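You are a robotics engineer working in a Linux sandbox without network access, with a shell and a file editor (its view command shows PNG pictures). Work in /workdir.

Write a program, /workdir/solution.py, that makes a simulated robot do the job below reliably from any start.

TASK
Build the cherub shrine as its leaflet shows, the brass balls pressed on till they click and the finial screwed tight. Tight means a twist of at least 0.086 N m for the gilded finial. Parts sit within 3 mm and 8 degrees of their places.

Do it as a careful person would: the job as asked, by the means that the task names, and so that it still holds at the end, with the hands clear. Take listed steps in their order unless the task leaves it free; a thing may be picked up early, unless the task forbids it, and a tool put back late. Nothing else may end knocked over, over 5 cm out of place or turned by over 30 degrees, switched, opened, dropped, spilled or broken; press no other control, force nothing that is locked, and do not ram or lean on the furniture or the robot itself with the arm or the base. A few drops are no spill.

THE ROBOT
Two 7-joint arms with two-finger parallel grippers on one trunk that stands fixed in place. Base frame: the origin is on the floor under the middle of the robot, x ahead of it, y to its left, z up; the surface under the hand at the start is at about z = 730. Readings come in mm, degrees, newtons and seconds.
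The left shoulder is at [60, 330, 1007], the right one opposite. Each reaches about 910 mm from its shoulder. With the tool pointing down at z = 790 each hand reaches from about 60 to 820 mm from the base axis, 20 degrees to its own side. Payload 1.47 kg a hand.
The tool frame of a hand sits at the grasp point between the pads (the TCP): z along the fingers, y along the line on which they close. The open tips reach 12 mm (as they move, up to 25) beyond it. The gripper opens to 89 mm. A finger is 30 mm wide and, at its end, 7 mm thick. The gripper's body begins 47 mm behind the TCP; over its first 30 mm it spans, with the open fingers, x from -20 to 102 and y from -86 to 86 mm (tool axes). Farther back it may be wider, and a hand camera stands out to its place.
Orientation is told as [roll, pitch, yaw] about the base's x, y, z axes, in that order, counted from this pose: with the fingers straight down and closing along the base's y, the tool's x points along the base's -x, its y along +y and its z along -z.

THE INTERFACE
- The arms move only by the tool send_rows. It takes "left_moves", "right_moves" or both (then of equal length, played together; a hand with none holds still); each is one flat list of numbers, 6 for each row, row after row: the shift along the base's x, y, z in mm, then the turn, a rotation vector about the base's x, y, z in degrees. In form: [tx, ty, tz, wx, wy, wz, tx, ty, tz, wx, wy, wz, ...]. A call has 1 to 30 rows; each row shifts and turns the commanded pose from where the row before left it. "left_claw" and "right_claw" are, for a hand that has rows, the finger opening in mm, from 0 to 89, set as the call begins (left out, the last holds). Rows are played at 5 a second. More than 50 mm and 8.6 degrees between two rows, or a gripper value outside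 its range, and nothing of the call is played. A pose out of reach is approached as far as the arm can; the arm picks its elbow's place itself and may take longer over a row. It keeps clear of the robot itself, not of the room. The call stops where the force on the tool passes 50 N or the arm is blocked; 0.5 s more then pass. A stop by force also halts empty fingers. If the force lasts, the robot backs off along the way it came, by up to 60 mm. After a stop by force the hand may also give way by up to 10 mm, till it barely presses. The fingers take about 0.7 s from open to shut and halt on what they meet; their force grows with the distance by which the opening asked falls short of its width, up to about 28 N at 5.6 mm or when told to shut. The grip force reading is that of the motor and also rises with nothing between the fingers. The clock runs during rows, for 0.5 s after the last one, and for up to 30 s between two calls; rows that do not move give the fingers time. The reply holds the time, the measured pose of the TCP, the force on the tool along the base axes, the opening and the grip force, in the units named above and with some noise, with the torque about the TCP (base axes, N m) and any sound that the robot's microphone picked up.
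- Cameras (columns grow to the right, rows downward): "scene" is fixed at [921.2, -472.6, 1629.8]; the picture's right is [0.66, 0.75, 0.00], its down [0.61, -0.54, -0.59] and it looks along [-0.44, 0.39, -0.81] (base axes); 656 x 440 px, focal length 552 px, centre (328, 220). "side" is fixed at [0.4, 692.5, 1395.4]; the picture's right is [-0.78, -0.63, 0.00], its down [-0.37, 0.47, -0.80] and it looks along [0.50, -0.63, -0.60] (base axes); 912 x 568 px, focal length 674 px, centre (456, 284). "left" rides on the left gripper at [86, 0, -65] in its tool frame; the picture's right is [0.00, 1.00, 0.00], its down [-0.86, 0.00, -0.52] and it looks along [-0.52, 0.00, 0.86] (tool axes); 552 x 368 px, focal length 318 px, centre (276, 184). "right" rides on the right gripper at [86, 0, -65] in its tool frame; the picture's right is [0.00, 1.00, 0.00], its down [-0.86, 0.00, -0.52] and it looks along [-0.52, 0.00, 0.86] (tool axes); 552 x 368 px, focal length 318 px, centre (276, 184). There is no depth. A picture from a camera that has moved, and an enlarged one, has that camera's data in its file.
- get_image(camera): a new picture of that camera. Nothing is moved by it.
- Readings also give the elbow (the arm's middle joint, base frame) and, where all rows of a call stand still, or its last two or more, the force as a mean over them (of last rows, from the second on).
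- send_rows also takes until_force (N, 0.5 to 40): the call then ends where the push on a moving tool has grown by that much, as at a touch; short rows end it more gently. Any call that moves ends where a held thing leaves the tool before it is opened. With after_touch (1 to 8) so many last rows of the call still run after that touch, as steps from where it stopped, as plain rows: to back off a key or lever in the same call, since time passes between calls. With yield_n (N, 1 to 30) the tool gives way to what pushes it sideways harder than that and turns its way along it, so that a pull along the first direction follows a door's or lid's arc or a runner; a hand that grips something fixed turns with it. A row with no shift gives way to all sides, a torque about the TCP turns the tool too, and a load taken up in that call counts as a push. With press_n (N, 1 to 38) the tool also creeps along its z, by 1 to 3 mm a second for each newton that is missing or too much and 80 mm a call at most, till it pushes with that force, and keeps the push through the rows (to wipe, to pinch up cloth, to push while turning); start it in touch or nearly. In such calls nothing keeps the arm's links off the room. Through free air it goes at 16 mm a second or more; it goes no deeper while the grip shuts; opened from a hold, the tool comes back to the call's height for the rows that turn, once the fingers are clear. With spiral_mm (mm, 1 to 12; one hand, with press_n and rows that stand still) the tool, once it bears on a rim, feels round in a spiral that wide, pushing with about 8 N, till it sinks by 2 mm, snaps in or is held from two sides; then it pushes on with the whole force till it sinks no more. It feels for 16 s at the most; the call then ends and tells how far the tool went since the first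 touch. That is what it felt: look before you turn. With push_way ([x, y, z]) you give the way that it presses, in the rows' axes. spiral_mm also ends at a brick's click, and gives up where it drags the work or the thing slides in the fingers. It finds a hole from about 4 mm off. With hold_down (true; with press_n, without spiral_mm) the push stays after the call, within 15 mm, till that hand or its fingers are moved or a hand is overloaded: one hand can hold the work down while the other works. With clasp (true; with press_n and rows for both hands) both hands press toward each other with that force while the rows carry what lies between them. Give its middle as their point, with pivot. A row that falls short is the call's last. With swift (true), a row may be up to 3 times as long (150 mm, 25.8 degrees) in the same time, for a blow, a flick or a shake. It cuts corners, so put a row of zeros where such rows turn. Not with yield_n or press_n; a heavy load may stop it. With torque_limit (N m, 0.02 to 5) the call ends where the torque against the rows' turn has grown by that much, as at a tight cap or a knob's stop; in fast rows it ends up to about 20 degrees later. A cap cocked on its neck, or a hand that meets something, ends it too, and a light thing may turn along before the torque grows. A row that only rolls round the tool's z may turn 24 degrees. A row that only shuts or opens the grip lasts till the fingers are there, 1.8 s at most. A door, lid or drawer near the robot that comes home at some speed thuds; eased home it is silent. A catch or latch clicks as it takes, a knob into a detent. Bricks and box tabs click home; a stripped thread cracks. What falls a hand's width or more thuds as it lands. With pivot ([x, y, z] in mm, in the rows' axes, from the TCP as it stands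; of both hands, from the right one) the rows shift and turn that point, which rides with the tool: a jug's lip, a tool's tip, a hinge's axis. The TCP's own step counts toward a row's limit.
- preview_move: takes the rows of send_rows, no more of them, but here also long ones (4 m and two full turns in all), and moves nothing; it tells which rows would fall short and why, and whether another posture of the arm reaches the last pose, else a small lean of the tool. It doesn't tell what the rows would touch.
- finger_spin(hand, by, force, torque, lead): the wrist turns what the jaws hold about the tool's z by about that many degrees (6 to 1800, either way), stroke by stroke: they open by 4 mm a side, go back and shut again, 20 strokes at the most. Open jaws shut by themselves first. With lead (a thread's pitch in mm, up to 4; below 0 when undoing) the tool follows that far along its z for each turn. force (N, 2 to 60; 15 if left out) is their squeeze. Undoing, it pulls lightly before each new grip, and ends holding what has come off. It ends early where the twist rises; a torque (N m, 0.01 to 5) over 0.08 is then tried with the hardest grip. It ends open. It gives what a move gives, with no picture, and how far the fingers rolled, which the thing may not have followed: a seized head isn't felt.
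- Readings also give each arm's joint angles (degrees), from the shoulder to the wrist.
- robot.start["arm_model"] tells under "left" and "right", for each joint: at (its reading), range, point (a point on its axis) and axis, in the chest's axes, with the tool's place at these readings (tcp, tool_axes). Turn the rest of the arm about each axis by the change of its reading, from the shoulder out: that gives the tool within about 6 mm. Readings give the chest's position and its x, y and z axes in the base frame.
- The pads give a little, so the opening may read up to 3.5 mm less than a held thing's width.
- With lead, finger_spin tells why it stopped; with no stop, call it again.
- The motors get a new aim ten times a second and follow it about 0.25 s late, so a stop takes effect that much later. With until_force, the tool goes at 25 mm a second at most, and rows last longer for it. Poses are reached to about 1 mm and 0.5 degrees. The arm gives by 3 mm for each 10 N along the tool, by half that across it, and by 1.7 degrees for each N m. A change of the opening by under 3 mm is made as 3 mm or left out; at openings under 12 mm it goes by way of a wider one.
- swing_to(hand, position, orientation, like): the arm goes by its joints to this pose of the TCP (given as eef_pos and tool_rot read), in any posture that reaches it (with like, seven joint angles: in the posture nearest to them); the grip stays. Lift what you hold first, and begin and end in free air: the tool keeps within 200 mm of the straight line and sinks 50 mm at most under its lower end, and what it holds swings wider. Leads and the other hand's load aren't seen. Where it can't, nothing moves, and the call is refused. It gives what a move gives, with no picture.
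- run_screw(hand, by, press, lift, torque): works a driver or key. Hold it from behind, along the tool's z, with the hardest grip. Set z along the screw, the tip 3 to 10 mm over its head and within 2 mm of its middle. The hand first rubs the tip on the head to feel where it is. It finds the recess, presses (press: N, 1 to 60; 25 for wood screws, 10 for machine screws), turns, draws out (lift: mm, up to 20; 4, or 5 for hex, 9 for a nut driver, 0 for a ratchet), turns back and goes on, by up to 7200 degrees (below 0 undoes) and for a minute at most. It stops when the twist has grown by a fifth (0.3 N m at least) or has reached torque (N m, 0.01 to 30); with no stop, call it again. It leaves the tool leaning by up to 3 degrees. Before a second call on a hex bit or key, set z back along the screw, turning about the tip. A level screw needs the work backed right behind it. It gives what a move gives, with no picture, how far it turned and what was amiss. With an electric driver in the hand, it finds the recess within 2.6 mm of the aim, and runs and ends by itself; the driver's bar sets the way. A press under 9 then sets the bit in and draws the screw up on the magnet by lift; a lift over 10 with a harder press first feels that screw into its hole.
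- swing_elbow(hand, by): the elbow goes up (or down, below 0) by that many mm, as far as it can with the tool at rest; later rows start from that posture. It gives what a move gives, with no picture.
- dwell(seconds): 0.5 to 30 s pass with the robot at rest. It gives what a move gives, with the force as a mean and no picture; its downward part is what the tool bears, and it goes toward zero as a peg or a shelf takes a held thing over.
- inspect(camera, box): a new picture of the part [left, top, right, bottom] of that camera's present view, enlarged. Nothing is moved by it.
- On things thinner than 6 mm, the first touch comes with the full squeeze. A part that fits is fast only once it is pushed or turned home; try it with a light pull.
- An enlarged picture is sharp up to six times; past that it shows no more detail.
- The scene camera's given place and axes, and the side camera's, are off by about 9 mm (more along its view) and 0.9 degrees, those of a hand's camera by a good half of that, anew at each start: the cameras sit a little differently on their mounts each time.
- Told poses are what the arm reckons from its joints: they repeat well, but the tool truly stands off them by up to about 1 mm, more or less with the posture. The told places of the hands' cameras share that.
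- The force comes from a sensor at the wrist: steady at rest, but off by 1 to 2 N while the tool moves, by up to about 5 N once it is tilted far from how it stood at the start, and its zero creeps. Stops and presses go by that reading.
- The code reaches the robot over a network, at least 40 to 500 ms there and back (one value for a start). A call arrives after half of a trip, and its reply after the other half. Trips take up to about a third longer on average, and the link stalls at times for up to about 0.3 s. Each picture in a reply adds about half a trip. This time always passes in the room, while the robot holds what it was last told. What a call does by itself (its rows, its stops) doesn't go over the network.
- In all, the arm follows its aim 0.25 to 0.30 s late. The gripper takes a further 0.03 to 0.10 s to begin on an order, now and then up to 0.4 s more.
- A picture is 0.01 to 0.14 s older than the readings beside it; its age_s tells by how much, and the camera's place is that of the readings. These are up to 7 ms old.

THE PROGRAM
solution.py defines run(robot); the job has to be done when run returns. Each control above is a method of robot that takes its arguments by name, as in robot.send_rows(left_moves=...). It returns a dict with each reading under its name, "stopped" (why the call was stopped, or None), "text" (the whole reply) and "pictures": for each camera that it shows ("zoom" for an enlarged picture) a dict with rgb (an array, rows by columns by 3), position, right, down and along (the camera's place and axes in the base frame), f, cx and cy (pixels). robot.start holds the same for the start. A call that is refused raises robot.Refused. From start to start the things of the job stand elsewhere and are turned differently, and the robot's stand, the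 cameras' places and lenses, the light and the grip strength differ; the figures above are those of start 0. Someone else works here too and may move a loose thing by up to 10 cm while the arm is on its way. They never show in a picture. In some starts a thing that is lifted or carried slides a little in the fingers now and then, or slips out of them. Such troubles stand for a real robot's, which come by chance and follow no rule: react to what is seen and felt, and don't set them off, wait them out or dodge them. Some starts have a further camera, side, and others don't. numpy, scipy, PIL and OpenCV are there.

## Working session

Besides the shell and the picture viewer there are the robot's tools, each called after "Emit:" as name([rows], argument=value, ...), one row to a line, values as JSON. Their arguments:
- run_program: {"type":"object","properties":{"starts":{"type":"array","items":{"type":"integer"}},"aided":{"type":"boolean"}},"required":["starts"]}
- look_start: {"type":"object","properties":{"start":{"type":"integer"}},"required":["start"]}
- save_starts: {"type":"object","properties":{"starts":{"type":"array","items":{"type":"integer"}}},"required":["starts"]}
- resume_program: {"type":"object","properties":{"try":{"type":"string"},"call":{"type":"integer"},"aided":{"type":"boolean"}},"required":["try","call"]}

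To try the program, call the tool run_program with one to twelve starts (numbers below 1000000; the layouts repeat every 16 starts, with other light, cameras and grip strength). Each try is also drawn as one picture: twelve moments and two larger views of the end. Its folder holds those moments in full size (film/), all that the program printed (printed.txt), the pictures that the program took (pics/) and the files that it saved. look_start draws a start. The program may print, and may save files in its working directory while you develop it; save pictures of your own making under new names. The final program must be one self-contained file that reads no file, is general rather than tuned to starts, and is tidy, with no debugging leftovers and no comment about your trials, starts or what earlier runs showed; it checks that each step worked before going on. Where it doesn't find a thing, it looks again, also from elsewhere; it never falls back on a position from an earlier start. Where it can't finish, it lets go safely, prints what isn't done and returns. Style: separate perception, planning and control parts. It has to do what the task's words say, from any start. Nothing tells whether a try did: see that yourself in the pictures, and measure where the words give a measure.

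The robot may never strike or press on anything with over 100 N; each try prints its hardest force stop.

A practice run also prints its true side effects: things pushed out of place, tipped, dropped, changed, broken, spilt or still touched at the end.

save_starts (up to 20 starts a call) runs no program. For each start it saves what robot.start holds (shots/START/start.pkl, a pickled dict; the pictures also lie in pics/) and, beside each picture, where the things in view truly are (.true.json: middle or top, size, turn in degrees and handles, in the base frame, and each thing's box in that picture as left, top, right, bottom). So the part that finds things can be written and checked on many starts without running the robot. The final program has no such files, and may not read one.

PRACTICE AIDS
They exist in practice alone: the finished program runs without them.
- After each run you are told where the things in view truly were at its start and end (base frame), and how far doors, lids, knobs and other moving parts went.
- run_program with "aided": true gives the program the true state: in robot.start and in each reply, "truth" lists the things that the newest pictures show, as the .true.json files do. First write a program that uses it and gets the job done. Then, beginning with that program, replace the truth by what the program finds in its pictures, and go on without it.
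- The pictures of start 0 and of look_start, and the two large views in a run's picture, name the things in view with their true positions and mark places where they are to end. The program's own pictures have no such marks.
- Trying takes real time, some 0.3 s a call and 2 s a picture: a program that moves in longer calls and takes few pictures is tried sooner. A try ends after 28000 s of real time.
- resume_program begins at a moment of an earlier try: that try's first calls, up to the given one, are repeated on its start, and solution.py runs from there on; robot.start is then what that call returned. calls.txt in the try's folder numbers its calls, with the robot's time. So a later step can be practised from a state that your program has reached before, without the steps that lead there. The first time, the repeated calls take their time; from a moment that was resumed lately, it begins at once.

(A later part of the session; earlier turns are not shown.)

```bash
cd /workdir; cat src/80_job.py
```

```text
# ---------------------------------------------------------------------------
# Control: taking and seating the parts, and the job as a whole
# ---------------------------------------------------------------------------

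HOVER = 3.0
ENTERED = {step.kind: 0.35 * step.kind.engagement for step in STEPS} | {BALL: 4.5, WING: 9, FINIAL: 8.5}
PRESSES = (27, 38, 38, 38)
TIGHTENING = 0.11
LEAST_SCREWING = 1000
MOST_SETBACKS = 10


class Builder(Workplace):
    """Carries out the leaflet's steps.

    `setbacks` counts those of the present step, and `unchecked` is its part while that has been
    let go in its seat but hasn't been seen to sit there.
    """

    def __init__(self, robot):
        super().__init__(robot)
        self.setbacks, self.unchecked, self.faults = 0, None, []

    def pick(self, hand, move):
        thing, scene, name = move.thing, self.scene, move.thing.kind.name
        self.go(hand, hand.beside(move.pick, back=STANDOFF))
        hand.set_gap(move.grasp.opening)
        view, hiders = hand.close_up(thing.corners), scene.hiders([thing])
        seen, result = recognise([thing], [view], hiders, 2)
        if seen.support < 0.3 and result.extent > thing.shape.radius:
            raise Setback(f"the {name} isn't where it was", thing)
        if thing.kind in (BALL, CUP, CANDLE, DECK) and thing not in self.studied:
            rival, _ = recognise([seen.reversed()], [view], hiders, 2)
            if seen.support < max(rival.support - 0.08, 0.5 * (thing.kind is BALL)):
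                raise Setback(f"the {name} needed a closer look", None if self.study(thing) else thing)
        tool = min(equivalents(seen) @ move.grasp.tool, key=lambda tool: length(turn_between(tool, move.pick)))
        hand.take(seen, move.grasp, tool, lost=thing)
        scene.loose.remove(thing)
        self.lift(hand, scene.sunk(seen))

    def lift(self, hand, sunk):
        tool = hand.tool
        hand.slide(shift(z=sunk + 3) @ tool, hand.beside(tool, up=sunk + LIFT), pace=7)

    def check_hold(self, hand):
        """Measures how the part sits between the fingers."""
        view = hand.close_up(hand.part.corners).from_tool(hand.mount, fingers(hand.gap))
        result = fit_slid(hand.held, view, hand.gap, anyhow=self.setbacks % 2)
        if result.support > 0.25:
            hand.held = hand.held.at(result.pose)

    def check_face(self, hand):
        """Has the other hand measure how a flat part sits between the fingers."""
        if edge_on(hand.held):
            result = fit_face(hand.held, self.show(hand), hand.gap)
            if result.support > 0.25:
                hand.held = hand.held.at(result.pose)

    def set_down(self, hand, move):
        self.check_face(hand)
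        self.go(hand, hand.beside(move.place, up=STAND_DEPTH + LIFT))
        self.check_hold(hand)
        above = shift(z=6) @ tool_for(hand.held, move.goal.at(move.place @ inverse(move.grasp.tool)), move.place)
        if self.scene.room(above, load_balls(hand.gap)) < 0:
            above = shift(z=6) @ move.place
        hand.slide(above, until_force=8)
        hand.must_be_at(above)
        hand.lower(9, 2.5)
        self.scene.loose.append(move.goal)
        hand.let_go()
        hand.back_off()

    def hand_over(self, giver, move):
        """Holds the part up for the other hand to take."""
        taker = self.other(giver)
        self.check_face(giver)
        self.go(giver, move.place)
        self.check_hold(giver)
        taker.set_gap(move.taken.opening + 10)
        self.travel(taker, giver.part.pose @ move.taken.tool @ shift(z=-HANDOVER_STANDOFF))
        taker.settle()
        part = giver.part
        views = [hand.close_up(part.corners) for hand in (giver, taker)]
        for view in views:
            view.hiders = fingers(giver.gap, giver.tool) + fingers(taker.gap, taker.tool)
        part = part.at(fit(part, views, [2, 2, 2, 5, 5, 5], 4).pose)
        taker.take(part, move.taken, part.pose @ move.taken.tool)
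        giver.let_go()
        giver.slide(giver.beside(giver.tool, back=HANDOVER_STANDOFF))

    def vantage(self, hand, above, step):
        """A pose that shows the shrine well, and the foot of a dark part against the bright board."""
        scene, rated = self.scene, []
        hosts = [scene.shrine[number] for number in {0, step.host} if not STEPS[number].kind.round]
        for tool in vantages(hand.arm, above, load_balls(hand.gap, hand.held), self.obstacles(hand)):
            view = hand.view_at(tool, hand.lens)
            merit = 1
            if step.kind in (CASE, PANEL, MEDALLION):
                foot = np.unique(transform(tool, hand.held.foot), axis=0)
                foot = foot[length(foot - view.eye).argsort()[:2]]
                foot = np.linspace(*foot, 5)
                backdrop = np.linspace(foot, view.on_level(view.project(foot), LEVELS[1]), 15).reshape(-1, 3)
                merit = 0.5 + distance_to([scene.leaflet, *scene.shrine], backdrop).min() / 20
            merit = min(merit, *[firmness(host, view, scene.hiders([host]), above[:3, 3]) / 15 for host in hosts])
            if merit >= 1:
                return tool
            rated.append((merit, tool))
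        return max(rated, key=lambda pair: pair[0])[1]

    def aim(self, hand, step, near):
        """Measures the part and its seat, and brings the one close above the other."""
        scene, kind = self.scene, step.kind
        self.check_face(hand)
        self.go(hand, self.vantage(hand, hand.beside(near, up=kind.engagement + LIFT), step))
        views = [hand.view()]
        if not scene.follow_host(0, views, (1, 4)):
            raise Setback("the shrine isn't where it was", scene.shrine[0])
        self.check_hold(hand)
        if step.host:
            views.append(hand.close_up(scene.seat(step).foot + kind.engagement * UP, 40))
            scene.follow_host(step.host, views, (1, 3))
        home = tool_for(hand.held, scene.target(step), near)
        if scene.room(shift(z=kind.engagement + HOVER) @ home, load_balls(hand.gap)) < 0:
            raise Setback(f"the {kind.name} has slid too far in the fingers")
        if length(hand.way_to(hand.beside(home, up=kind.engagement + LIFT))[:3]) > 20:
            self.travel(hand, hand.beside(home, up=kind.engagement + LIFT))
        hand.slide(shift(z=kind.engagement + 9) @ home, pace=8)
        hand.settle()
        close = hand.close_up(np.r_[hand.part.foot, scene.seat(step).foot + kind.engagement * UP], 30)
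        close.doubt = 0
        hand.held = hand.held.at(fit_held(hand.held, close.from_tool(hand.mount, fingers(hand.gap)), hand.gap, 0.3).pose)
        scene.follow_host(step.host, [*views, close], (0.6,))

    def peck(self, hand, home, rub):
        """Lowers the part till it touches, lets a chamfer guide it, and gives its height over its seat."""
        kind = hand.held.kind

        def height():
            return -hand.way_to(home)[2]

        hand.lower(height() + 1.5, 7 if kind.round else 3)
        landing = height()
        if landing > ENTERED[kind] if kind.round else 2.5 < landing < kind.engagement - 3.5:
            hand.push_down(5, rows=5, give=1)
            if ENTERED[kind] < height() < landing - 1.5:
                hand.lower(height() + 1.5, 7)
        if rub and height() > ENTERED[kind]:
            hand.feel_round()
        return height()

    def insert(self, hand, step, near):
        """Lowers the part into its seat, trying further and further aside whenever it lands on the rim.

        A part that sits firmly in the fingers is at last rubbed round on the rim.
        """
        kind = step.kind
        home = tool_for(hand.held, self.scene.target(step), near)
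        eye, foot = (hand.tool @ hand.mount)[:3, 3], hand.part.foot
        sight = foot[length(foot - eye).argmin()] - eye
        flat = edge_on(hand.held)
        correction, asides = np.zeros(2), 3 if flat or kind in LARGE else 7
        numbers = (0, 0, *(np.arange(asides) + asides * self.setbacks) % 21 + 1, 0)
        for count, number in enumerate(numbers, 1):
            aside = 0.45 * np.sqrt(number) * np.exp(2.4j * number)
            offset = correction + (aside.real, aside.imag)
            hand.align(shift(*offset, kind.engagement + HOVER) @ home)
            height = self.peck(hand, home, rub=count == len(numbers) and kind in (DECK, CASE, MEDALLION))
            if height < ENTERED[kind]:
                return
            if not flat:  # One camera can't tell distances well, so a miss in height is one along its line of sight.
                correction = np.clip(height - kind.engagement, -4 if kind.round else -1, 4) * sight[:2] / sight[2]
            hand.slide(shift(z=max(kind.engagement - height, 0) + HOVER + 1) @ hand.tool, pace=3)
        raise Setback(f"the {kind.name} doesn't go into its seat")

    def press_on(self, hand, ball):
        """Presses a ball down with the shut fingertips, harder each time, and tells whether it has clicked."""
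        tool = hand.tool
        touching = shift(*ball.middle - transform(tool, (tip_reach(0) + 10) * UP)) @ tool
        hand.slide(tool @ shift(z=-20), shift(z=3) @ touching, pace=8)
        hand.set_gap(0)
        for force in PRESSES:
            hand.push_down(force)
            if length(hand.way_to(touching)[:2]) > 7:  # The fingertips are sliding off.
                break
            hand.push_down(1)
            sounds = " ".join(hand.link.heard)
            if sounds.rfind("snap") > sounds.rfind("pop"):
                return True
        return False

    def screw_on(self, hand):
        """Spins the finial down and tells whether it has come tight. If it binds early, it is started anew."""
        rolled = 0
        for _ in range(7):
            reply = hand.link.call("finger_spin", hand=hand.side, by=1440, torque=TIGHTENING, lead=1)
            rolled += reply["fingers rolled"]
            if "torque asked for" not in (reply["stopped"] or ""):
                continue
            if rolled > LEAST_SCREWING:
                return True
            hand.link.call("finger_spin", hand=hand.side, by=-rolled - 90, lead=-1)
            rolled = 0
        return False

    def seat(self, hand, step, near):
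        """Puts the part in the hand into its seat and makes it fast if it is meant to be."""
        scene, kind = self.scene, step.kind
        self.aim(hand, step, near)
        free_force = hand.reading("force")
        hand.link.heard.clear()
        self.insert(hand, step, near)
        hand.ease(free_force)
        part = hand.part
        tight = kind is FINIAL and self.screw_on(hand)
        self.unchecked = part
        hand.let_go()
        clicked = kind is BALL and self.press_on(hand, part)
        hand.back_off()
        seat = scene.seat(step, part)
        if tight or clicked:
            self.accept(seat)
        elif kind not in (BALL, FINIAL) and (seen := scene.glance_at(seat, hand.close_up(seat.corners))):
            self.accept(seen)

    def check_seat(self, step):
        """Looks from all round at the part that has been let go in its seat."""
        scene, kind, seat = self.scene, step.kind, self.scene.seat(step)
        views = self.look_round(seat.middle, 190 + 1.5 * seat.shape.radius)
        for host in sorted({0, step.host}):
            scene.follow_host(host, views, (1, 4))
        seat, self.unchecked = scene.seat(step, self.unchecked), None
        part = scene.examine(seat, views)
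        if part.support < 0.3:
            raise Setback(f"the {kind.name} isn't in its seat", seat)
        if length(part.middle - seat.middle) > (1.8 if kind is BALL else 3.5) or part.angle_to(seat.pose) > 7:
            scene.loose.append(part)
            raise Setback(f"the {kind.name} hasn't gone home")
        if kind is FINIAL:
            self.faults.append("tightening the finial")
        self.accept(part)

    def accept(self, part):
        self.scene.shrine.append(part)
        self.setbacks, self.unchecked = 0, None

    def put_aside(self, hand):
        """Sets the part in the hand down on a free place and gives it."""
        planner, part = Planner(self.scene, list(self.hands)), hand.part
        planner.holding(hand.arm, part, hand.grasp)
        move = planner.move_aside(part, {STANDING, *part.kind.rests} - {ON_ITS_TIP, UPENDED})
        if np.isinf(move.cost):
            raise Setback(f"there is no room to put the {part.kind.name} down")
        self.set_down(hand, move)
        return move.goal

    def secure(self, part):
        """Stands a part up on a free place, and tells whether there was a way to."""
        move = Planner(self.scene, list(self.hands)).move_aside(part, [STANDING])
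        if np.isfinite(move.cost):
            self.pick(self.hands[move.arm], move)
            self.set_down(self.hands[move.arm], move)
        return np.isfinite(move.cost)

    def advance(self, step, parts, holder=None):
        """Brings one of the parts into the step's seat, or one move nearer to it."""
        scene = self.scene
        if step.kind is WING and len(parts) == 2 and not self.surplus()[WING]:
            parts = [one_of_pair(scene, list(self.hands), parts)]
        planner = Planner(scene, list(self.hands), scene.target(step))
        if holder:
            planner.holding(holder.arm, parts[0], holder.grasp)
        move = planner.first_move(parts)
        if np.isinf(move.cost):
            for arm in self.hands:
                arm.shunned.clear()
            raise Setback(f"there is no way to bring the {step.kind.name} to its seat", None if holder else parts[0])
        hand = self.hands[move.arm]
        if not holder:
            self.pick(hand, move)
        if move.goal is planner.seat:
            self.seat(hand, step, move.place)
        elif move.taken:
            self.hand_over(hand, move)
        else:
            self.set_down(hand, move)

    def do(self, step):
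        """Does what is next for a step."""
        if self.unchecked:
            return self.check_seat(step)
        for hand in self.hands.values():
            if hand.held:
                return self.advance(step, [hand.part], hand) if hand.held.kind is step.kind else self.put_aside(hand)
        for kind in self.missing(LARGE):
            return self.hunt(kind)
        loose = self.scene.loose
        unclear = [part for part in loose if part.kind is BALL and not part.upright and part not in self.studied]
        if any(self.secure(part) for part in self.scene.at_the_brink() if part not in unclear):
            return None
        if unclear:
            return self.study(unclear[0]) or self.find_again(unclear[0])
        parts = [part for part in loose if part.kind is step.kind]
        return self.advance(step, parts) if parts else self.hunt(step.kind)

    def get_clear(self, lost=None):
        """Takes a hand that is in among the things back into free air."""
        for hand in self.hands.values():
            other = self.other(hand)
            further = [thing for thing in (lost, other.held and other.part) if thing]
            if self.scene.room(hand.tool, load_balls(hand.gap, hand.held), further) < 12:
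                if hand.held:
                    self.lift(hand, 0)
                else:
                    hand.set_gap(hand.gap + 8)
                    hand.back_off()

    def recover(self, setback):
        """Gets ready to go on after a setback. A part that keeps giving trouble is put down and looked at anew."""
        self.get_clear(setback.lost)
        if setback.lost:
            self.find_again(setback.lost)
        elif isinstance(setback, Bump):
            self.survey(ROUND_THE_BOARD, SURVEY_DISTANCES[0])
        for hand in self.hands.values():
            if hand.held and STANDING in hand.held.kind.rests and self.setbacks % 3 == 0:
                part = self.put_aside(hand)
                if part.kind is not MEDALLION:  # Its faces look alike.
                    self.find_again(part)

    def build(self):
        setback = None
        while (done := len(self.scene.shrine)) < len(STEPS):
            try:
                if setback:
                    self.recover(setback)
                setback = None
                self.do(STEPS[done])
            except Setback as trouble:
                print(f"Step {done}: {trouble}.")
                setback, self.setbacks = trouble, self.setbacks + 1
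                if self.setbacks > MOST_SETBACKS or self.vain_hunts == len(SURVEY_DISTANCES):
                    return

    def finish(self):
        """Empties the hands and takes them away."""
        for _ in range(4):
            try:
                self.get_clear()
                for hand in sorted(self.hands.values(), key=lambda hand: not hand.held):
                    if hand.held:
                        self.put_aside(hand)
                    self.park(hand)
                return
            except Setback as trouble:
                print(f"While finishing: {trouble}.")


def run(robot):
    builder = Builder(robot)
    try:
        builder.get_ready()
        builder.build()
        builder.finish()
    except Setback as trouble:
        print(f"Stopped: {trouble}.")
    done = len(builder.scene.shrine) if builder.scene else 0
    undone = builder.faults + [f"seating the {step.kind.name}" for step in STEPS[max(done, 1):]]
    print(f"Not done: {', '.join(undone)}." if undone else "The shrine is built.")
```

```bash
cd /workdir; cat src/75_look.py src/58_route.py
```

```text
# ---------------------------------------------------------------------------
# Control: getting about and looking for things
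# ---------------------------------------------------------------------------

QUARTERS = [(left, top, left + 288, top + 192) for top in (0, 176) for left in (0, 264)]
ROUND_THE_BOARD = [(-110, 120), (-110, 360), (130, 360), (110, 120),
                   (110, -120), (110, -330), (-110, -330), (-110, -120)]
ROUND_THE_TABLE = [(0, -240), (-100, -480), (130, -480), (200, -220), (0, 0), (-150, 0),
                   (200, 0), (200, 240), (0, 240), (0, 420)]
SURVEY_DISTANCES = (400, 330, 470)


class Workplace:
    """The two hands and what they know of the scene. One hand works at a time while the other rests.

    `studied` are the parts that have been seen from close by, and `strayed` are the kinds
    of which a part may lie anyhow.
    """

    def __init__(self, robot):
        link = Link(robot)
        self.hands = {hand.arm: hand for hand in (Hand(link, "left"), Hand(link, "right"))}
        self.scene, self.vain_hunts, self.studied, self.strayed = None, 0, set(), set()

    def obstacles(self, hand):
        """What is in a hand's way. While a large part is missing, that could stand anywhere."""
        unknown = [Body(HEADROOM, self.scene.board.pose)] if self.missing(LARGE) else []
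        return self.scene.bodies() + unknown + robot_bodies(hand.arm, self.hands)

    def other(self, hand):
        return next(other for other in self.hands.values() if other is not hand)

    def travel(self, hand, goal):
        other, bodies = self.other(hand), self.obstacles(hand)
        if not other.resting:
            bodies += [other.arm.body(other.reading("joint angles")), *([other.part] if other.held else [])]
        poses = route(hand.arm, hand.reading("joint angles"), goal, load_balls(hand.gap, hand.held), bodies)
        if poses is None:
            hand.arm.shun(goal)
            raise Setback(f"the {hand.side} arm has no clear way")
        for pose in poses:
            hand.swing(pose)

    def park(self, hand):
        if not hand.resting:
            self.travel(hand, hand.arm.rest)

    def go(self, hand, goal):
        self.park(self.other(hand))
        if length(hand.way_to(goal)) > 2:
            self.travel(hand, goal)
            hand.settle()

    def get_ready(self):
        """Calibrates the cameras on the fingers and finds the bench."""
        ahead, down = [], []
        for hand in self.hands.values():
            hand.swing(shift(400, 170 * hand.arm.outward, 1180) @ DOWN @ turn(y=-40))
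        for hand in self.hands.values():
            shots = []
            for gap, box in ((60, (96, 128, 456, 368)), (25, (141, 188, 411, 368))):
                hand.set_gap(gap)
                shots.append((hand.view(box), hand.gap))
            hand.mount = camera_mount(shots)
            ahead.append(hand.view())
        for x, y, z in ((330, 170, 1180), (380, 260, 1230), (300, 120, 1250)):
            for hand in self.hands.values():
                hand.slide(shift(x, y * hand.arm.outward, z) @ DOWN, claw=15)
                hand.settle()
                down.append(hand.view())
                hand.cast = down[-1].cast = colour_cast(down[-1])
            self.scene = find_bench(down, ahead)
            if self.scene:
                return
        raise Setback("the board and the leaflet aren't in sight")

    def look_at(self, point, distance, earlier=(), apart=0):
        """Points a free hand's camera at a point, from further off if need be, and gives that hand or None."""
        free = [hand for hand in self.hands.values() if not hand.held]
        for further in (0, 60, 130):
            options = [viewpoint(hand.arm, hand.reading("joint angles"), point, distance + further,
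                                 self.obstacles(hand), earlier, apart) for hand in free]
            hand, (cost, tool) = min(zip(free, options), key=lambda pair: pair[1][0] + 3 * pair[0].resting)
            if np.isfinite(cost):
                self.go(hand, tool)
                return hand
        return None

    def look_round(self, point, distance, detail=None):
        """Views of a point from three sides. Those of a `detail` are enlarged and further apart."""
        views = []
        for gap in (85, 50, 15):
            if hand := self.look_at(point, distance, [view.eye for view in views], 60 if detail else 30):
                hand.set_gap(15 if detail else gap)  # So the fingers don't always hide the same places.
                views.append(hand.close_up(detail.corners) if detail else hand.view())
        return views

    def study(self, thing):
        """Makes sure how a loose part lies. If it isn't there, it is forgotten."""
        views = self.look_round(thing.middle, 150 + 1.5 * thing.shape.radius, thing)
        self.scene.loose.remove(thing)
        if seen := self.scene.identify(thing, views):
            self.scene.loose.append(seen)
            self.studied.add(seen)
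        return seen

    def show(self, hand):
        """The other hand's view of the part in a hand, told in the holder's frame."""
        other = self.other(hand)
        holding, looking = showing(hand.arm, hand.reading("joint angles"), hand.held)
        self.go(hand, holding)
        other.set_gap(70)
        self.travel(other, looking)
        other.settle()
        view = other.close_up(np.r_[hand.part.corners, [transform(hand.tool, -20 * UP)]])
        return view.from_tool(inverse(hand.tool) @ view.pose)

    def survey(self, stations, distance):
        views = []
        for station in stations:
            if hand := self.look_at(transform(self.scene.board.pose, (*station, 0)), distance):
                views += map(hand.view, QUARTERS)
        for view in views:
            view.doubt = 0.6
        self.scene.take_stock(views, self.scene.board.middle, 800)

    def search(self, thing, radius):
        """Forgets a thing and looks closely at what lies round its place."""
        scene = self.scene
        if thing in scene.loose:
            scene.loose.remove(thing)
        centre, known = np.r_[thing.middle[:2], LEVELS[1] + 0.5 * thing.shape.radius], list(scene.loose)
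        views = self.look_round(centre, 170 + 0.8 * radius + 1.5 * thing.shape.radius)
        scene.take_stock(views, centre, radius)
        for found in [part for part in scene.loose if part.kind in self.strayed and part not in known]:
            self.study(found)
        for kind in self.missing(self.strayed):
            if found := find_fallen(kind, views, scene, centre, radius, least=0.1):
                scene.loose.append(found)
                self.study(found)

    def surplus(self):
        return self.scene.surplus([hand.held for hand in self.hands.values() if hand.held])

    def missing(self, kinds):
        surplus = self.surplus()
        return [kind for kind in kinds if surplus[kind] < 0]

    def review(self):
        """While parts are missing, looks closely at what may have been mistaken or passed over."""
        visited = []
        while -self.surplus() and len(visited) < 7:
            surplus = self.surplus()
            colours = {kind.colour for kind in -surplus}
            large = self.missing(LARGE)
            suspects = [thing for thing in self.scene.loose if thing.support < (0.7 if surplus[thing.kind] > 0 else 0.36)]
            suspects.sort(key=lambda thing: thing.support)
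            suspects[2:2] = [doubt for doubt in self.scene.doubts
                             if doubt.kind.colour in colours or large and doubt.kind in LARGE][:3]
            suspects = [thing for thing in suspects if all(length(thing.middle - place) > 25 for place in visited)]
            if not suspects:
                break
            visited.append(suspects[0].middle)
            self.search(suspects[0], 50)

    def find_again(self, thing):
        """Finds a thing that has been moved or dropped."""
        if thing.kind is not PLINTH:
            self.strayed.add(thing.kind)
            self.search(thing, 170)
            self.review()
        elif not any(self.scene.find_shrine(self.look_round(thing.middle, distance)) for distance in (400, 480)):
            raise Setback("the shrine is nowhere to be seen", thing)

    def hunt(self, kind):
        """Goes over the table till a part of a kind is known."""
        def is_known():
            return any(thing.kind is kind for thing in (*self.scene.loose, *self.scene.shrine[:1]))

        for stations in (ROUND_THE_BOARD, ROUND_THE_TABLE):
            self.survey(stations, SURVEY_DISTANCES[self.vain_hunts])
            self.review()
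            if not -self.surplus():
                break
        for station in ROUND_THE_TABLE:
            if not is_known() and kind is not PLINTH:
                self.strayed.add(kind)
                self.search(Thing(kind.shape, self.scene.board.pose @ shift(*station), kind), 170)
        if not is_known():
            self.vain_hunts += 1
            raise Setback(f"no {kind.name} is to be seen")
        self.vain_hunts = 0
# ---------------------------------------------------------------------------
# Planning: ways through free air, and places to look from
# ---------------------------------------------------------------------------

MARGIN = 25.0


def load_balls(gap, held=None):
    """Balls that cover the hand and the part in it, in the tool's frame."""
    if held is None:
        return hand_balls(round(gap))
    axes = [np.linspace(low, high, int((high - low) / 30) + 2) for low, high in zip(held.shape.low, held.shape.high)]
    points = transform(held.pose, np.stack(np.meshgrid(*axes), -1).reshape(-1, 3))
    return np.r_[hand_balls(round(gap)), np.c_[points, np.ones(len(points))]]


def room_at(arm, postures, load, bodies):
    balls = np.concatenate([carried_balls(arm.tools(postures), load), arm.balls(postures)], 1)
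    return clearance(balls, bodies, MARGIN)


def swing_is_clear(arm, start, end, load, bodies, margin):
    """Whether the joints can go straight from one posture to another; near its ends the way may be tight."""
    postures = np.linspace(start, end, int(abs(end - start) @ (5, 5, 3, 4, 2, 2, 1) / 6) + 3)
    places, room = arm.tools(postures)[:, :3, 3], room_at(arm, postures, load, bodies)
    needed = np.min([room[index] + 0.2 * length(places - places[index]) for index in (0, -1)], axis=0).clip(max=margin)
    bulge = length(places - np.linspace(places[0], places[-1], len(places))).max()
    sag = places[[0, -1], 2].min() - places[:, 2].min()
    return bulge < 170 and sag < 35 and (room > needed - 0.15 * abs(needed) - 1).all()


def route(arm, start, goal, load, bodies, margin=MARGIN):
    """The poses through which an arm can swing from a posture to a goal, or None."""
    here = arm.tools(start[None])[0]
    halfway = arm.tools((start + arm.postures(goal[None])[0]) / 2)[0]
    poses = [here, goal]
    for pose, up, inward in itertools.product((here, goal, halfway), (0, 40, 90, 160, 250), (-90, 0, 70, 160)):
        poses.append(shift(*up * UP + inward * unit((arm.shoulder - pose[:3, 3]) * (1, 1, 0))) @ pose)
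    poses += [shift(*transform(turn(z=bearing), (80, 0, 30))) @ pose
              for pose in (here, goal) for bearing in range(0, 360, 45)]
    poses += [pose @ shift(z=-back) for pose in (here, goal) for back in (60, 130)]
    poses = np.array(poses + [arm.rest])
    postures, spare = arm.postures(poses)
    postures[0] = start
    usable = (spare > 3) & (room_at(arm, postures, load, bodies) >= margin) | (np.arange(len(poses)) < 2)
    poses, postures = poses[usable], postures[usable]
    places = poses[:, :3, 3]
    times = 1.3 + abs(postures[:, None] - postures).max(-1) / 55 + length(places[:, None] - places) / 200
    checked = set()
    while True:
        totals, next_of = csgraph.dijkstra(times, indices=1, return_predecessors=True)
        if np.isinf(totals[0]):
            return route(arm, start, goal, load, bodies, 0.45 * margin) if margin > 10 else None
        stops = [0]
        while stops[-1] != 1:
            stops.append(next_of[stops[-1]])
        for leg in zip(stops, stops[1:]):
            if leg not in checked and not swing_is_clear(arm, *postures[list(leg)], load, bodies, margin):
                times[leg] = times[leg[::-1]] = np.inf
                break
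            checked.add(leg)
        else:
            return poses[stops[1:]]


def viewpoint(arm, start, point, distance, bodies, earlier, apart):
    """The cost and the tool's pose of the best look down at a point, by an angle `apart` from earlier eyes."""
    slants = [(0, 0)] + list(itertools.product((15, 30, 45), range(0, 360, 45)))
    turns = [turn(z=bearing) @ turn(y=slant) @ turn(z=roll - bearing)
             for slant, bearing in slants for roll in range(0, 360, 30)]
    cameras = shift(*point) @ turns @ DOWN @ shift(z=-distance)
    tools, eyes = cameras @ inverse(CAMERA), cameras[:, :3, 3]
    postures, spare = arm.postures(tools)
    costs = strain(spare) + 0.2 * angle_between(eyes - point, UP) + abs(postures - start).max(1) / 55
    for eye in earlier:
        costs += 0.6 * np.maximum(apart - angle_between(eyes - point, eye - point), 0)
    sights = np.linspace(point + 40 * unit(eyes - point), eyes, 12, axis=1)
    solid = [body for body in bodies if body.shape is not HEADROOM]
    costs += 15 - clearance(np.dstack([sights, np.zeros(sights.shape[:2])]), solid, 15)
    costs[room_at(arm, postures, hand_balls(WIDEST), bodies) < MARGIN] = np.inf
    return costs.min(), tools[costs.argmin()]


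def vantages(arm, above, load, bodies):
    """Poses beside the one above a seat, in free air, the nearest first."""
    ahead = turn(z=yaw_of(above))
    offsets = sorted(itertools.product(range(-135, 136, 45), range(-135, 136, 45), (0, 40, 100)), key=length)
    tools = np.array([shift(*transform(ahead, offset)) @ above for offset in offsets])
    postures, spare = arm.postures(tools)
    usable = (spare > 3) & (abs(postures - postures[0]).max(1) < 60) & (room_at(arm, postures, load, bodies) > 15)
    usable[0] = True
    return tools[usable]


def showing(arm, start, held):
    """The poses in which one hand holds a part up, leaning as it does, and the other one sees it from the side."""
    here = arm.tools(start[None])[0]
    here[:3, 3] = 420, 150 * arm.outward, 1130
    tools = np.array([turned(here, (0, 0, yaw - yaw_of(here @ turn(z=90)))) for yaw in (-90, 90)])
    postures, spare = arm.postures(tools)
    tool = tools[(strain(spare) + abs(postures - start).max(1) / 55).argmin()]
    sight = shift(*transform(tool, held.middle)) @ turn(z=90 * arm.outward) @ DOWN @ turn(y=-55)
    return tool, sight @ shift(z=-330) @ turn(z=90) @ inverse(CAMERA)
```

```bash
cd /workdir; cat src/55_grasp.py src/70_hand.py
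```

```text
# ---------------------------------------------------------------------------
# Planning: grasps, and the moves that bring a part to its seat
# ---------------------------------------------------------------------------

TILTS = np.arange(-180, 180, 7.5)
STANDOFF = 70.0
LIFT = 30.0
REGRASP_COST = 25.0
BLIND_COST = 12.0
HANDOVER_COST = 200.0
HANDOVER_STANDOFF = 110.0
MEETINGS = shift(430, 0, 1080) @ [turn(*vector) for vector in Rotation.random(1500, 0).as_rotvec(degrees=True)]


@dataclass(eq=False)
class Grasp:
    """The tool's pose in a part's frame, and the width that it holds."""

    tool: np.ndarray
    width: float
    cost: float
    shallow: bool

    @property
    def opening(self):
        return min(self.width + 11, WIDEST)


@lru_cache(maxsize=None)
def grasps_of(kind):
    grasps = []
    for grip in kind.grips:
        pads = [(0, depth) for depth in grip.depths] + [(side * aside, grip.depths[-1]) for aside in grip.asides for side in SIDES]
        for flip, (aside, depth) in itertools.product([0] if kind.round else [0, 180], pads):
            tools = (shift(*grip.centre) @ turn(*grip.turned) @ turn(z=flip) @ DOWN @ [turn(y=tilt) for tilt in TILTS]
                     @ shift(aside, 0, depth - tip_reach(grip.width)))
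            room = clearance(carried_balls(tools, hand_balls(grip.width + 5)), [Body(kind.shape, np.eye(4))], 1)
            cost = grip.cost + 0.4 * (grip.depths[0] - depth + abs(aside))
            grasps += [Grasp(tool, grip.width, cost, not depth) for tool in tools[room > 0.7]]
    return grasps


def ranked(kind, costs):
    """The possible grasps of a kind with their whole costs, the cheapest first."""
    pairs = [(cost + grasp.cost, grasp) for cost, grasp in zip(costs, grasps_of(kind)) if np.isfinite(cost)]
    return sorted(pairs, key=lambda pair: pair[0])


def equivalents(thing):
    """The poses that a part can be said to have, given its symmetry and the panel's play in a slot."""
    if thing.kind is PANEL:
        return thing.pose @ [turned(np.eye(4), (lean, 0, 0), 100 * UP) for lean in (0, -2, 2)]
    if not thing.kind.round:
        return thing.pose[None]
    poses = []
    for pose in [thing.pose, thing.pose @ turned(np.eye(4), (180, 0, 0), thing.shape.middle)][:1 + thing.kind.reversible]:
        row, step = (0, 15) if abs(pose[2, 2]) > 0.9 else (2, 180)
        first = np.degrees(np.arctan2(pose[row, 1], pose[row, 0]))
        poses += [pose @ turn(z=first + spin) for spin in range(0, 360, step)]
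    return np.array(poses)


def leanings(thing):
    """The poses in which a part can be let go so that it comes to rest as it does.

    A round part may lean on its rim, since it rights itself; the flat cog does so from far over.
    """
    if not thing.kind.round:
        return equivalents(thing)
    corners, most = thing.shape.corners, 24
    if abs(thing.pose[2, 2]) > 0.9:
        rim = corners[corners[:, 2] < 0.1, 0].max()
        most = min(most, 0.6 * np.degrees(np.arctan2(rim, thing.shape.middle[2])))
    under = np.r_[thing.middle[:2], thing.corners[:, 2].min()]
    poses = []
    for lean, drop in [(0, 0), (-most, 0), (most, 0)] + [(-62, 10), (62, 10)] * (thing.kind is COG):
        for pose in equivalents(thing):
            pose = turned(pose, lean * pose[:3, 1], under)
            poses.append(shift(z=under[2] + drop - transform(pose, corners)[:, 2].min()) @ pose)
    return np.array(poses)


def robot_bodies(arm, arms):
    """What of the robot is in an arm's way while the other arm rests."""
    return [TRUNK] + [each.column for each in arms] + [each.parked for each in arms if each is not arm]


def strain(spare):
    """The cost of coming near the end of an arm's range."""
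    return np.where(spare > 3, 60 / np.clip(spare, 3, 30) - 2, np.inf)


def access(arm, kind, poses, bodies, sunk):
    """For each grasp of a part: the least cost of the arm's holding it at one of the poses, and the tool's pose.

    The hand comes or goes along its fingers when empty. With the part it goes straight up or
    down, at least as far as the part is `sunk` into its seat.
    """
    grasps = grasps_of(kind)
    askew = abs(abs(poses[:, 2, 2]) - abs(poses[0, 2, 2])) > 1e-4
    middle = transform(poses[0], kind.shape.middle)
    tools = poses @ np.array([grasp.tool for grasp in grasps])[:, None]
    openings = np.repeat([grasp.opening for grasp in grasps], tools.shape[1])
    flat = tools.reshape(-1, 4, 4)
    lean = angle_between(flat[:, :3, 2], -UP)
    spares, rooms, stance = np.full(len(flat), 90.0), np.where(lean < 65, 8.0, 0), np.zeros((len(flat), 7))
    for back, up in ((0, 0), (STANDOFF, 0), (0, sunk + LIFT), (0, sunk + 3), (10, 0), (30, 0)):
        live = np.flatnonzero((rooms > 0.8) & (spares > 3))
        poses = shift(z=up) @ flat[live] @ shift(z=-back)
        if max(back, up - sunk) > 10:
            poses = arm.within_reach(poses)
        postures, spare = arm.postures(poses)
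        if not back + up:
            stance[live] = postures
        spares[live] = np.minimum(spares[live], spare * (abs(postures - stance[live]).max(1) < 45))
        for opening in set(openings[live]):
            same = (openings[live] == opening) & (spares[live] > 3)
            balls = np.concatenate([carried_balls(poses[same], hand_balls(opening)), arm.balls(postures[same])], 1)
            room = clearance(balls, bodies, 8) if back + up else 8.0 * (clearance(balls, bodies, 1) > 0.8)
            rooms[live[same]] = np.minimum(rooms[live[same]], room)
    costs = np.where(rooms > 0.8, 0.1 * lean + strain(spares) + 24 / np.maximum(rooms, 0.8) - 3, np.inf)
    live = np.flatnonzero(np.isfinite(costs))
    eyes = (flat[live] @ shift(z=-STANDOFF) @ CAMERA)[:, :3, 3]
    sights = middle + 0.6 * kind.shape.radius * unit(eyes - middle)
    costs[live] += BLIND_COST * np.any([body.hides(sights, eyes) for body in bodies], axis=0)
    costs = costs.reshape(tools.shape[:2]) + 3 * askew
    return costs.min(1), tools[range(len(tools)), costs.argmin(1)]


@dataclass
class Move:
    """One arm takes a part and leaves it as `goal`: set down, or `taken` over by the other hand."""

    cost: float
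    arm: Arm
    thing: Thing
    goal: Thing
    grasp: Grasp
    pick: np.ndarray
    place: np.ndarray
    taken: Grasp = None


NO_MOVE = Move(np.inf, *[None] * 6)


def room_between(first, second):
    """The least room between two sets of balls."""
    return (length(first[:, None, :3] - second[:, :3]) - first[:, 3:] - second[:, 3]).min()


@lru_cache(maxsize=200)
def swept(grasp):
    """Balls that cover the open hand on the last of its way to a grasp."""
    return np.concatenate(carried_balls(grasp.tool @ [shift(z=-back) for back in (0, 12, 30)], hand_balls(grasp.opening)))


def meeting(scene, kind, grasps):
    """The cost and the pose of the best way to hold a part in the air with a grasp for each arm."""
    if room_between(*map(swept, grasps.values())) < 4:
        return np.inf, None
    poses, costs, balls = MEETINGS @ shift(*-kind.shape.middle), 0, {}
    for arm, grasp in grasps.items():
        tools = poses @ grasp.tool
        (near, spare), (far, far_spare) = (arm.postures(tools @ shift(z=-back)) for back in (0, HANDOVER_STANDOFF))
        costs += strain((np.minimum(spare, far_spare) - 5) * (abs(far - near).max(1) < 45))
        costs += 0.001 * angle_between(tools[:, :3, 2], -UP) ** 2
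        balls[arm] = arm.balls(near), carried_balls(tools, hand_balls(grasp.opening))
    for best in costs.argsort()[:np.isfinite(costs).sum()]:
        whole = {arm: np.r_[links[best], hand[best]] for arm, (links, hand) in balls.items()}
        if all(room_between(balls[arm][0][best], whole[other]) > 30
               and clearance(whole[arm][None], scene.bodies() + [TRUNK, arm.column, other.column], 26)[0] > 25
               for arm, other in itertools.permutations(grasps)):
            return costs[best], poses[best]
    return np.inf, None


def free_places(scene, thing, count):
    """Places on the board, apart from each other, with room to set a part down and take it again."""
    margin = 0.7 * thing.shape.radius + 25
    axes = [np.arange(-half + margin, half - margin, 12) for half in BOARD.shape.high[:2]]
    places = transform(scene.board.pose, np.stack(np.meshgrid(*axes, 0), -1).reshape(-1, 3))
    others = scene.hiders([scene.board, thing])
    room = np.min([body.distance(places + 8 * UP, 1) for body in others], axis=0) - 0.8 * thing.shape.radius
    others += [scene.seat(step) for step in STEPS[len(scene.shrine):]]
    headroom = np.min([body.distance(places + 120 * UP, 1) for body in others], axis=0)
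    merits = np.minimum(room, 50) + 0.4 * np.minimum(headroom, 150) - 0.08 * length(places[:, :2] - (470, 0))
    merits[room < 12] = -np.inf
    chosen = []
    while len(chosen) < count and np.isfinite(merits.max()):
        chosen.append(places[merits.argmax()])
        merits[length(places - chosen[-1]) < 110] = -np.inf
    return chosen


class Planner:
    """Finds the moves that bring a part to a seat, in the scene as it stands."""

    def __init__(self, scene, arms, seat=None):
        self.scene, self.arms, self.seat, self._known = scene, arms, seat, {}

    def _access(self, arm, part, thing, variants):
        if (arm, thing, variants) not in self._known:
            bodies = self.scene.bodies([part]) + robot_bodies(arm, self.arms)
            costs, tools = access(arm, thing.kind, variants(thing), bodies, self.scene.sunk(thing))
            if thing is self.seat:
                lean = angle_between(tools[:, :3, 2], -UP)
                costs += 0.012 * lean ** 2 + [MAKESHIFT * (grasp.cost >= MAKESHIFT) for grasp in grasps_of(thing.kind)]
                off_axis = length((tools[:, :3, 3] - thing.middle)[:, :2])
                most = {FINIAL: 2, BALL: 16, CASE: 16}.get(thing.kind, np.inf)
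                costs[np.maximum(lean, off_axis) > most] = np.inf
            self._known[arm, thing, variants] = costs, tools
        return self._known[arm, thing, variants]

    def holding(self, holder, part, grasp):
        """Takes note that an arm holds a part already."""
        for arm in self.arms:
            costs = [0 if arm is holder and other is grasp else np.inf for other in grasps_of(part.kind)]
            self._known[arm, part, equivalents] = np.array(costs), [None] * len(costs)

    def move(self, part, start, goal):
        """The cheapest single move of a part from one pose to another."""
        grasps, moves = grasps_of(part.kind), []
        for arm in self.arms:
            taking, picks = self._access(arm, part, start, equivalents)
            leaving, places = self._access(arm, part, goal, equivalents if goal is self.seat else leanings)
            costs = taking + leaving + [grasp.cost for grasp in grasps]
            best = costs.argmin()
            moves.append(Move(costs[best], arm, start, goal, grasps[best], picks[best], places[best]))
        return min(moves, key=lambda move: move.cost)

    def _takeover(self, giver, part, grasp):
        """How the other arm can take a held part over for its seat: the cost, the part's pose and the new grasp."""
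        if (giver, grasp) not in self._known:
            taker = next(arm for arm in self.arms if arm is not giver)
            options = [(np.inf, None, None)]
            for seating, taken in ranked(part.kind, self._access(taker, part, self.seat, equivalents)[0])[:24]:
                if seating < min(option[0] for option in options) - 8:
                    cost, pose = meeting(self.scene, part.kind, {giver: grasp, taker: taken})
                    options.append((seating + cost, pose, taken))
            self._known[giver, grasp] = min(options, key=lambda option: option[0])
        return self._known[giver, grasp]

    def handover(self, part, start):
        """The cheapest move of a part from a pose into the hand that is to seat it."""
        best = NO_MOVE
        for arm in self.arms:
            costs, picks = self._access(arm, part, start, equivalents)
            for taking, grasp in ranked(part.kind, costs):
                if HANDOVER_COST + taking < best.cost - 20:
                    cost, pose, taken = self._takeover(arm, part, grasp)
                    if HANDOVER_COST + taking + cost < best.cost:
                        best = Move(HANDOVER_COST + taking + cost, arm, start, part.at(pose), grasp,
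                                    picks[grasps_of(part.kind).index(grasp)], pose @ grasp.tool, taken)
        return best

    def stopovers(self, part, rest):
        """The part as it could be set down on the way."""
        yaws = [0] if part.kind.round and rest == STANDING else range(0, 360, 45)
        return [part.at(shift(*place) @ turn(z=yaw) @ resting(part.kind, rest))
                for place in free_places(self.scene, part, 3) for yaw in yaws]

    def move_aside(self, part, rests):
        """The cheapest move that leaves a part on a free place."""
        goals = [goal for rest in rests for goal in self.stopovers(part, rest)]
        return min((self.move(part, part, goal) for goal in goals), key=lambda move: move.cost, default=NO_MOVE)

    def first_move(self, parts):
        """The first move on the cheapest way of any of the parts to the seat, with the whole way's cost."""
        remaining = {self.seat: 0.0}

        def onward(part, start):
            moves = [self.move(part, start, goal) for goal, cost in remaining.items() if np.isfinite(cost)]
            moves = [replace(move, cost=move.cost + remaining[move.goal]) for move in moves]
            best = min(moves, key=lambda move: move.cost)
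            if best.cost < HANDOVER_COST or part.kind.round:
                return best
            return min(best, self.handover(part, start), key=lambda move: move.cost)

        lying = LYING if self.seat.kind.round or parts[0].pose[2, 1] > 0 else ON_ITS_BACK
        rests = [rest for rest in (STANDING, lying) if rest in self.seat.kind.rests]
        for hops, rest in enumerate((*rests, None), 1):
            best = min((onward(part, part) for part in parts), key=lambda move: move.cost)
            if best.cost < hops * (REGRASP_COST + 8) or rest is None:
                return best
            remaining.update({stopover: REGRASP_COST + onward(best.thing, stopover).cost
                              for stopover in self.stopovers(best.thing, rest)})


def one_of_pair(scene, arms, pair):
    """Of two like parts for the next two steps, the one to use first so that the other can follow."""
    def cost_of(order):
        future, cost = copy.copy(scene), 0
        for part in order:
            seat = future.seat(STEPS[len(future.shrine)])
            cost += min(Planner(future, arms, seat).first_move([part]).cost, 2000 if part is order[0] else 1000)
            future.shrine, future.loose = [*future.shrine, seat], [each for each in future.loose if each is not part]
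        return cost

    return min(pair, pair[::-1], key=cost_of)[0]


def tool_for(held, goal, near):
    """The tool's pose, close to `near`, that brings a part held in its frame to a goal."""
    if not held.kind.round:
        return goal.pose @ inverse(held.pose)
    tool = turned(near, turn_onto((near @ held.pose)[:3, 2], goal.pose[:3, 2]))
    return shift(*goal.middle - transform(tool, held.middle)) @ tool
# ---------------------------------------------------------------------------
# Control: one hand's moves, grip and camera
# ---------------------------------------------------------------------------

COMPLIANCE = np.array([0.15, 0.15, 0.28])


class Setback(Exception):
    """Something didn't go as planned. `lost` is a thing that has to be found again."""

    def __init__(self, message, lost=None):
        super().__init__(message)
        self.lost = lost


class Refusal(Setback):
    """The robot would not do what it was told."""


class Bump(Setback):
    """An arm has met something that wasn't known to be there."""


class Link:
    """The robot's controls, its newest readings and the sounds that it has heard."""

    def __init__(self, robot):
        self.robot, self.readings, self.heard = robot, dict(robot.start), []

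    def call(self, control, **arguments):
        try:
            reply = getattr(self.robot, control)(**arguments)
        except self.robot.Refused as refusal:
            raise Refusal(f"{control} was refused: {refusal}") from refusal
        self.readings.update(reply)
        if reply.get("heard"):
            self.heard.append(str(reply["heard"]))
        return reply


class Hand:
    """A gripper with its camera. `held` is the part in it, in the tool's frame, and `grasp` how it is held."""

    def __init__(self, link, side):
        self.link, self.side, self.arm = link, side, Arm(side, link.readings)
        self.lens = link.readings["pictures"][side]
        self.mount, self.cast, self.held, self.grasp = CAMERA, (0, 0), None, None

    def reading(self, name):
        return np.array(self.link.readings[f"{self.side}_{name}"], float)

    @property
    def tool(self):
        roll, pitch, yaw = self.reading("tool_rot")
        return shift(*self.reading("eef_pos")) @ turn(z=yaw) @ turn(y=pitch) @ turn(x=roll) @ DOWN

    @property
    def gap(self):
        return float(self.reading("finger_gap"))

    @property
    def resting(self):
        return length(self.way_to(self.arm.rest)) < 10

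    @property
    def part(self):
        """The part in the hand, where it is now."""
        return self.held.at(self.tool @ self.held.pose)

    def _move(self, control, **arguments):
        reply = self.link.call(control, **arguments)
        if self.held and ("left the tool" in (reply["stopped"] or "") or self.gap < 0.4 * self.grasp.width):
            part, self.held = self.part, None
            self.settle()
            if self.gap > 1.5:  # The closing fingers have caught it by another part of it.
                self.lower(60, 2)
                self.let_go()
            raise Setback(f"the {part.kind.name} slipped out of the fingers", part)
        return reply

    def play(self, rows, claw=None, **options):
        options[f"{self.side}_moves"] = np.ravel(rows).round(3).tolist()
        if claw is not None:
            options[f"{self.side}_claw"] = float(claw)
        return self._move("send_rows", **options)

    def set_gap(self, opening):
        if abs(opening - self.gap) > 2:
            self.play(np.zeros((2, 6)), min(opening, WIDEST))

    def way_to(self, goal):
        return np.r_[(goal - self.tool)[:3, 3], turn_between(self.tool, goal)]

    def slide(self, *goals, pace=15.0, **options):
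        """Goes straight from pose to pose, by about `pace` mm a row."""
        poses = [self.tool, *goals]
        ways = [np.r_[(end - start)[:3, 3], turn_between(start, end)] for start, end in zip(poses, poses[1:])]
        counts = np.array([max(length(way[:3]) / pace, length(way[3:]) / 5) for way in ways])
        counts = (counts * min(1, (30 - len(ways)) / (counts.sum() + 1e-9))).astype(int) + 1
        return self.play(np.repeat(ways / counts[:, None], counts, 0), **options)

    def must_be_at(self, tool, lost=None):
        if length(self.way_to(tool)[:3]) > 3:
            self.arm.shun(tool)
            raise Setback(f"the {self.side} hand was held up", lost)

    def align(self, tool):
        """Edges toward a pose till the held part's foot is within its play of it."""
        foot = self.held.foot
        self.slide(tool, pace=6)
        for _ in range(7):
            if length((transform(tool, foot) - transform(self.tool, foot))[:, :2]).max() < self.held.kind.play:
                break
            self.play([0.6 * self.way_to(tool)])
        self.must_be_at(tool)

    def lower(self, depth, force):
        """Goes straight down, slowly where it begins and ends, and stops at a touch."""
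        count = int(min(depth, 12 + (depth - 12) / 3)) + 1
        from_end = np.minimum(np.arange(count), np.arange(count)[::-1])
        sizes = np.clip(from_end - 4, 1, 4)
        return self.play(np.outer(sizes / sizes.sum(), (0, 0, -depth, 0, 0, 0)), until_force=force)

    def push_down(self, force, rows=8, give=1.5):
        """Presses down, giving way to the sides so that the push stays straight."""
        self.play(np.zeros((rows, 6)), press_n=force, push_way=[0, 0, -1], yield_n=give)

    def feel_round(self):
        """Goes round in a small spiral, pressing lightly, till the held part sinks."""
        self.play(np.zeros((3, 6)), press_n=8, push_way=[0, 0, -1], spiral_mm=3)

    def ease(self, free_force):
        """Gives way till the hand bears no more than it did in free air."""
        for _ in range(2):
            push = self.reading("force") - free_force
            if length(push) > 4:
                self.play([[*push * COMPLIANCE, 0, 0, 0]])

    def take(self, part, grasp, tool, lost=None):
        """Slides the open fingers over a part and shuts them on it."""
        self.slide(self.beside(tool, back=50))
        self.slide(self.beside(tool, back=30), tool @ shift(z=-10), tool, pace=4, until_force=6)
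        self.must_be_at(tool, lost)
        if grasp.shallow:
            self.slide(tool @ shift(z=5), pace=0.7, until_force=2)
        self.set_gap(0)
        if not max(grasp.width - 4, 1) < self.gap < grasp.width + (1.3 if part.kind is BALL else 2.5):
            raise Setback(f"the fingers missed the {part.kind.name}", lost)
        pose = shift(*(inverse(self.tool) @ tool)[:3, 3] * (1, 0, 1)) @ inverse(grasp.tool)
        if part.kind is COG:
            pose = pose @ turn(z=yaw_of(inverse(tool @ pose) @ part.pose))
        self.held, self.grasp = part.at(pose), grasp

    def let_go(self):
        self.held = None
        self.set_gap(self.grasp.opening)

    def beside(self, tool, back=0.0, up=0.0):
        """A pose behind or above another, as far as the arm reaches."""
        pose = shift(z=up) @ tool @ shift(z=-back)
        return self.arm.within_reach(pose[None])[0]

    def back_off(self):
        tool = self.tool
        self.slide(tool @ shift(z=-10), self.beside(tool, back=30), self.beside(tool, back=STANDOFF))

    def _swing(self, tool, posture):
        angles = Rotation.from_matrix((tool @ DOWN)[:3, :3]).as_euler("xyz", degrees=True)
        self._move("swing_to", hand=self.side, position=tool[:3, 3].tolist(), orientation=angles.tolist(),
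                   like=posture.tolist())
        if length(self.way_to(tool)) > 8:
            self.arm.shun(tool)
            raise Bump(f"the {self.side} arm was held up on its way")

    def swing(self, goal):
        """Goes to a pose by the joints; if that is refused, feels its way along the same path by rows."""
        start, end = self.reading("joint angles"), self.arm.postures(goal[None])[0][0]
        with suppress(Refusal):
            self._swing(goal, end)
            return
        postures = np.linspace(start, end, int(abs(end - start).max() / 12) + 2)[1:]
        for posture, tool in zip(postures, [*self.arm.tools(postures)[:-1], goal]):
            self.slide(tool, pace=5, until_force=8)
            if length(self.way_to(tool)) > 8:
                self.arm.shun(goal)
                raise Setback(f"the {self.side} arm finds no way")
            with suppress(Refusal):
                self._swing(tool, posture)  # Brings the elbow back to where it was planned.

    def settle(self):
        self._move("dwell", seconds=0.5)

    def picture(self, box=None):
        if box is None:
            return self.link.call("get_image", camera=self.side)["pictures"][self.side]
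        return self.link.call("inspect", camera=self.side, box=[float(edge) for edge in box])["pictures"]["zoom"]

    def view(self, box=None):
        picture, tool = self.picture(box), self.tool
        axes = np.column_stack([picture[axis] for axis in ("right", "down", "along")])
        tool[:3, :3] = Rotation.from_matrix(axes @ CAMERA[:3, :3].T).as_matrix()
        return self.view_at(tool, picture)

    def view_at(self, tool, picture):
        hiders = fingers(self.gap, tool) + ([self.held.at(tool @ self.held.pose)] if self.held else [])
        return View(picture, tool @ self.mount, hiders, cast=self.cast)

    def close_up(self, points, margin=25):
        return self.view(self.box_around(points, margin))

    def box_around(self, points, margin):
        """The part of the camera's view, shaped like the whole, that shows points with a margin in pixels."""
        pixels = View(self.lens, self.tool @ self.mount).project(points)
        whole = np.array(self.lens["rgb"].shape[1::-1])
        low, high = np.clip([pixels.min(0) - margin, pixels.max(0) + margin], 0, whole)
        size = whole * np.clip(((high - low) / whole).max(), 1 / 5, 1)
        corner = np.clip((low + high - size) / 2, 0, whole - size)
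        return np.r_[corner, corner + size]
```

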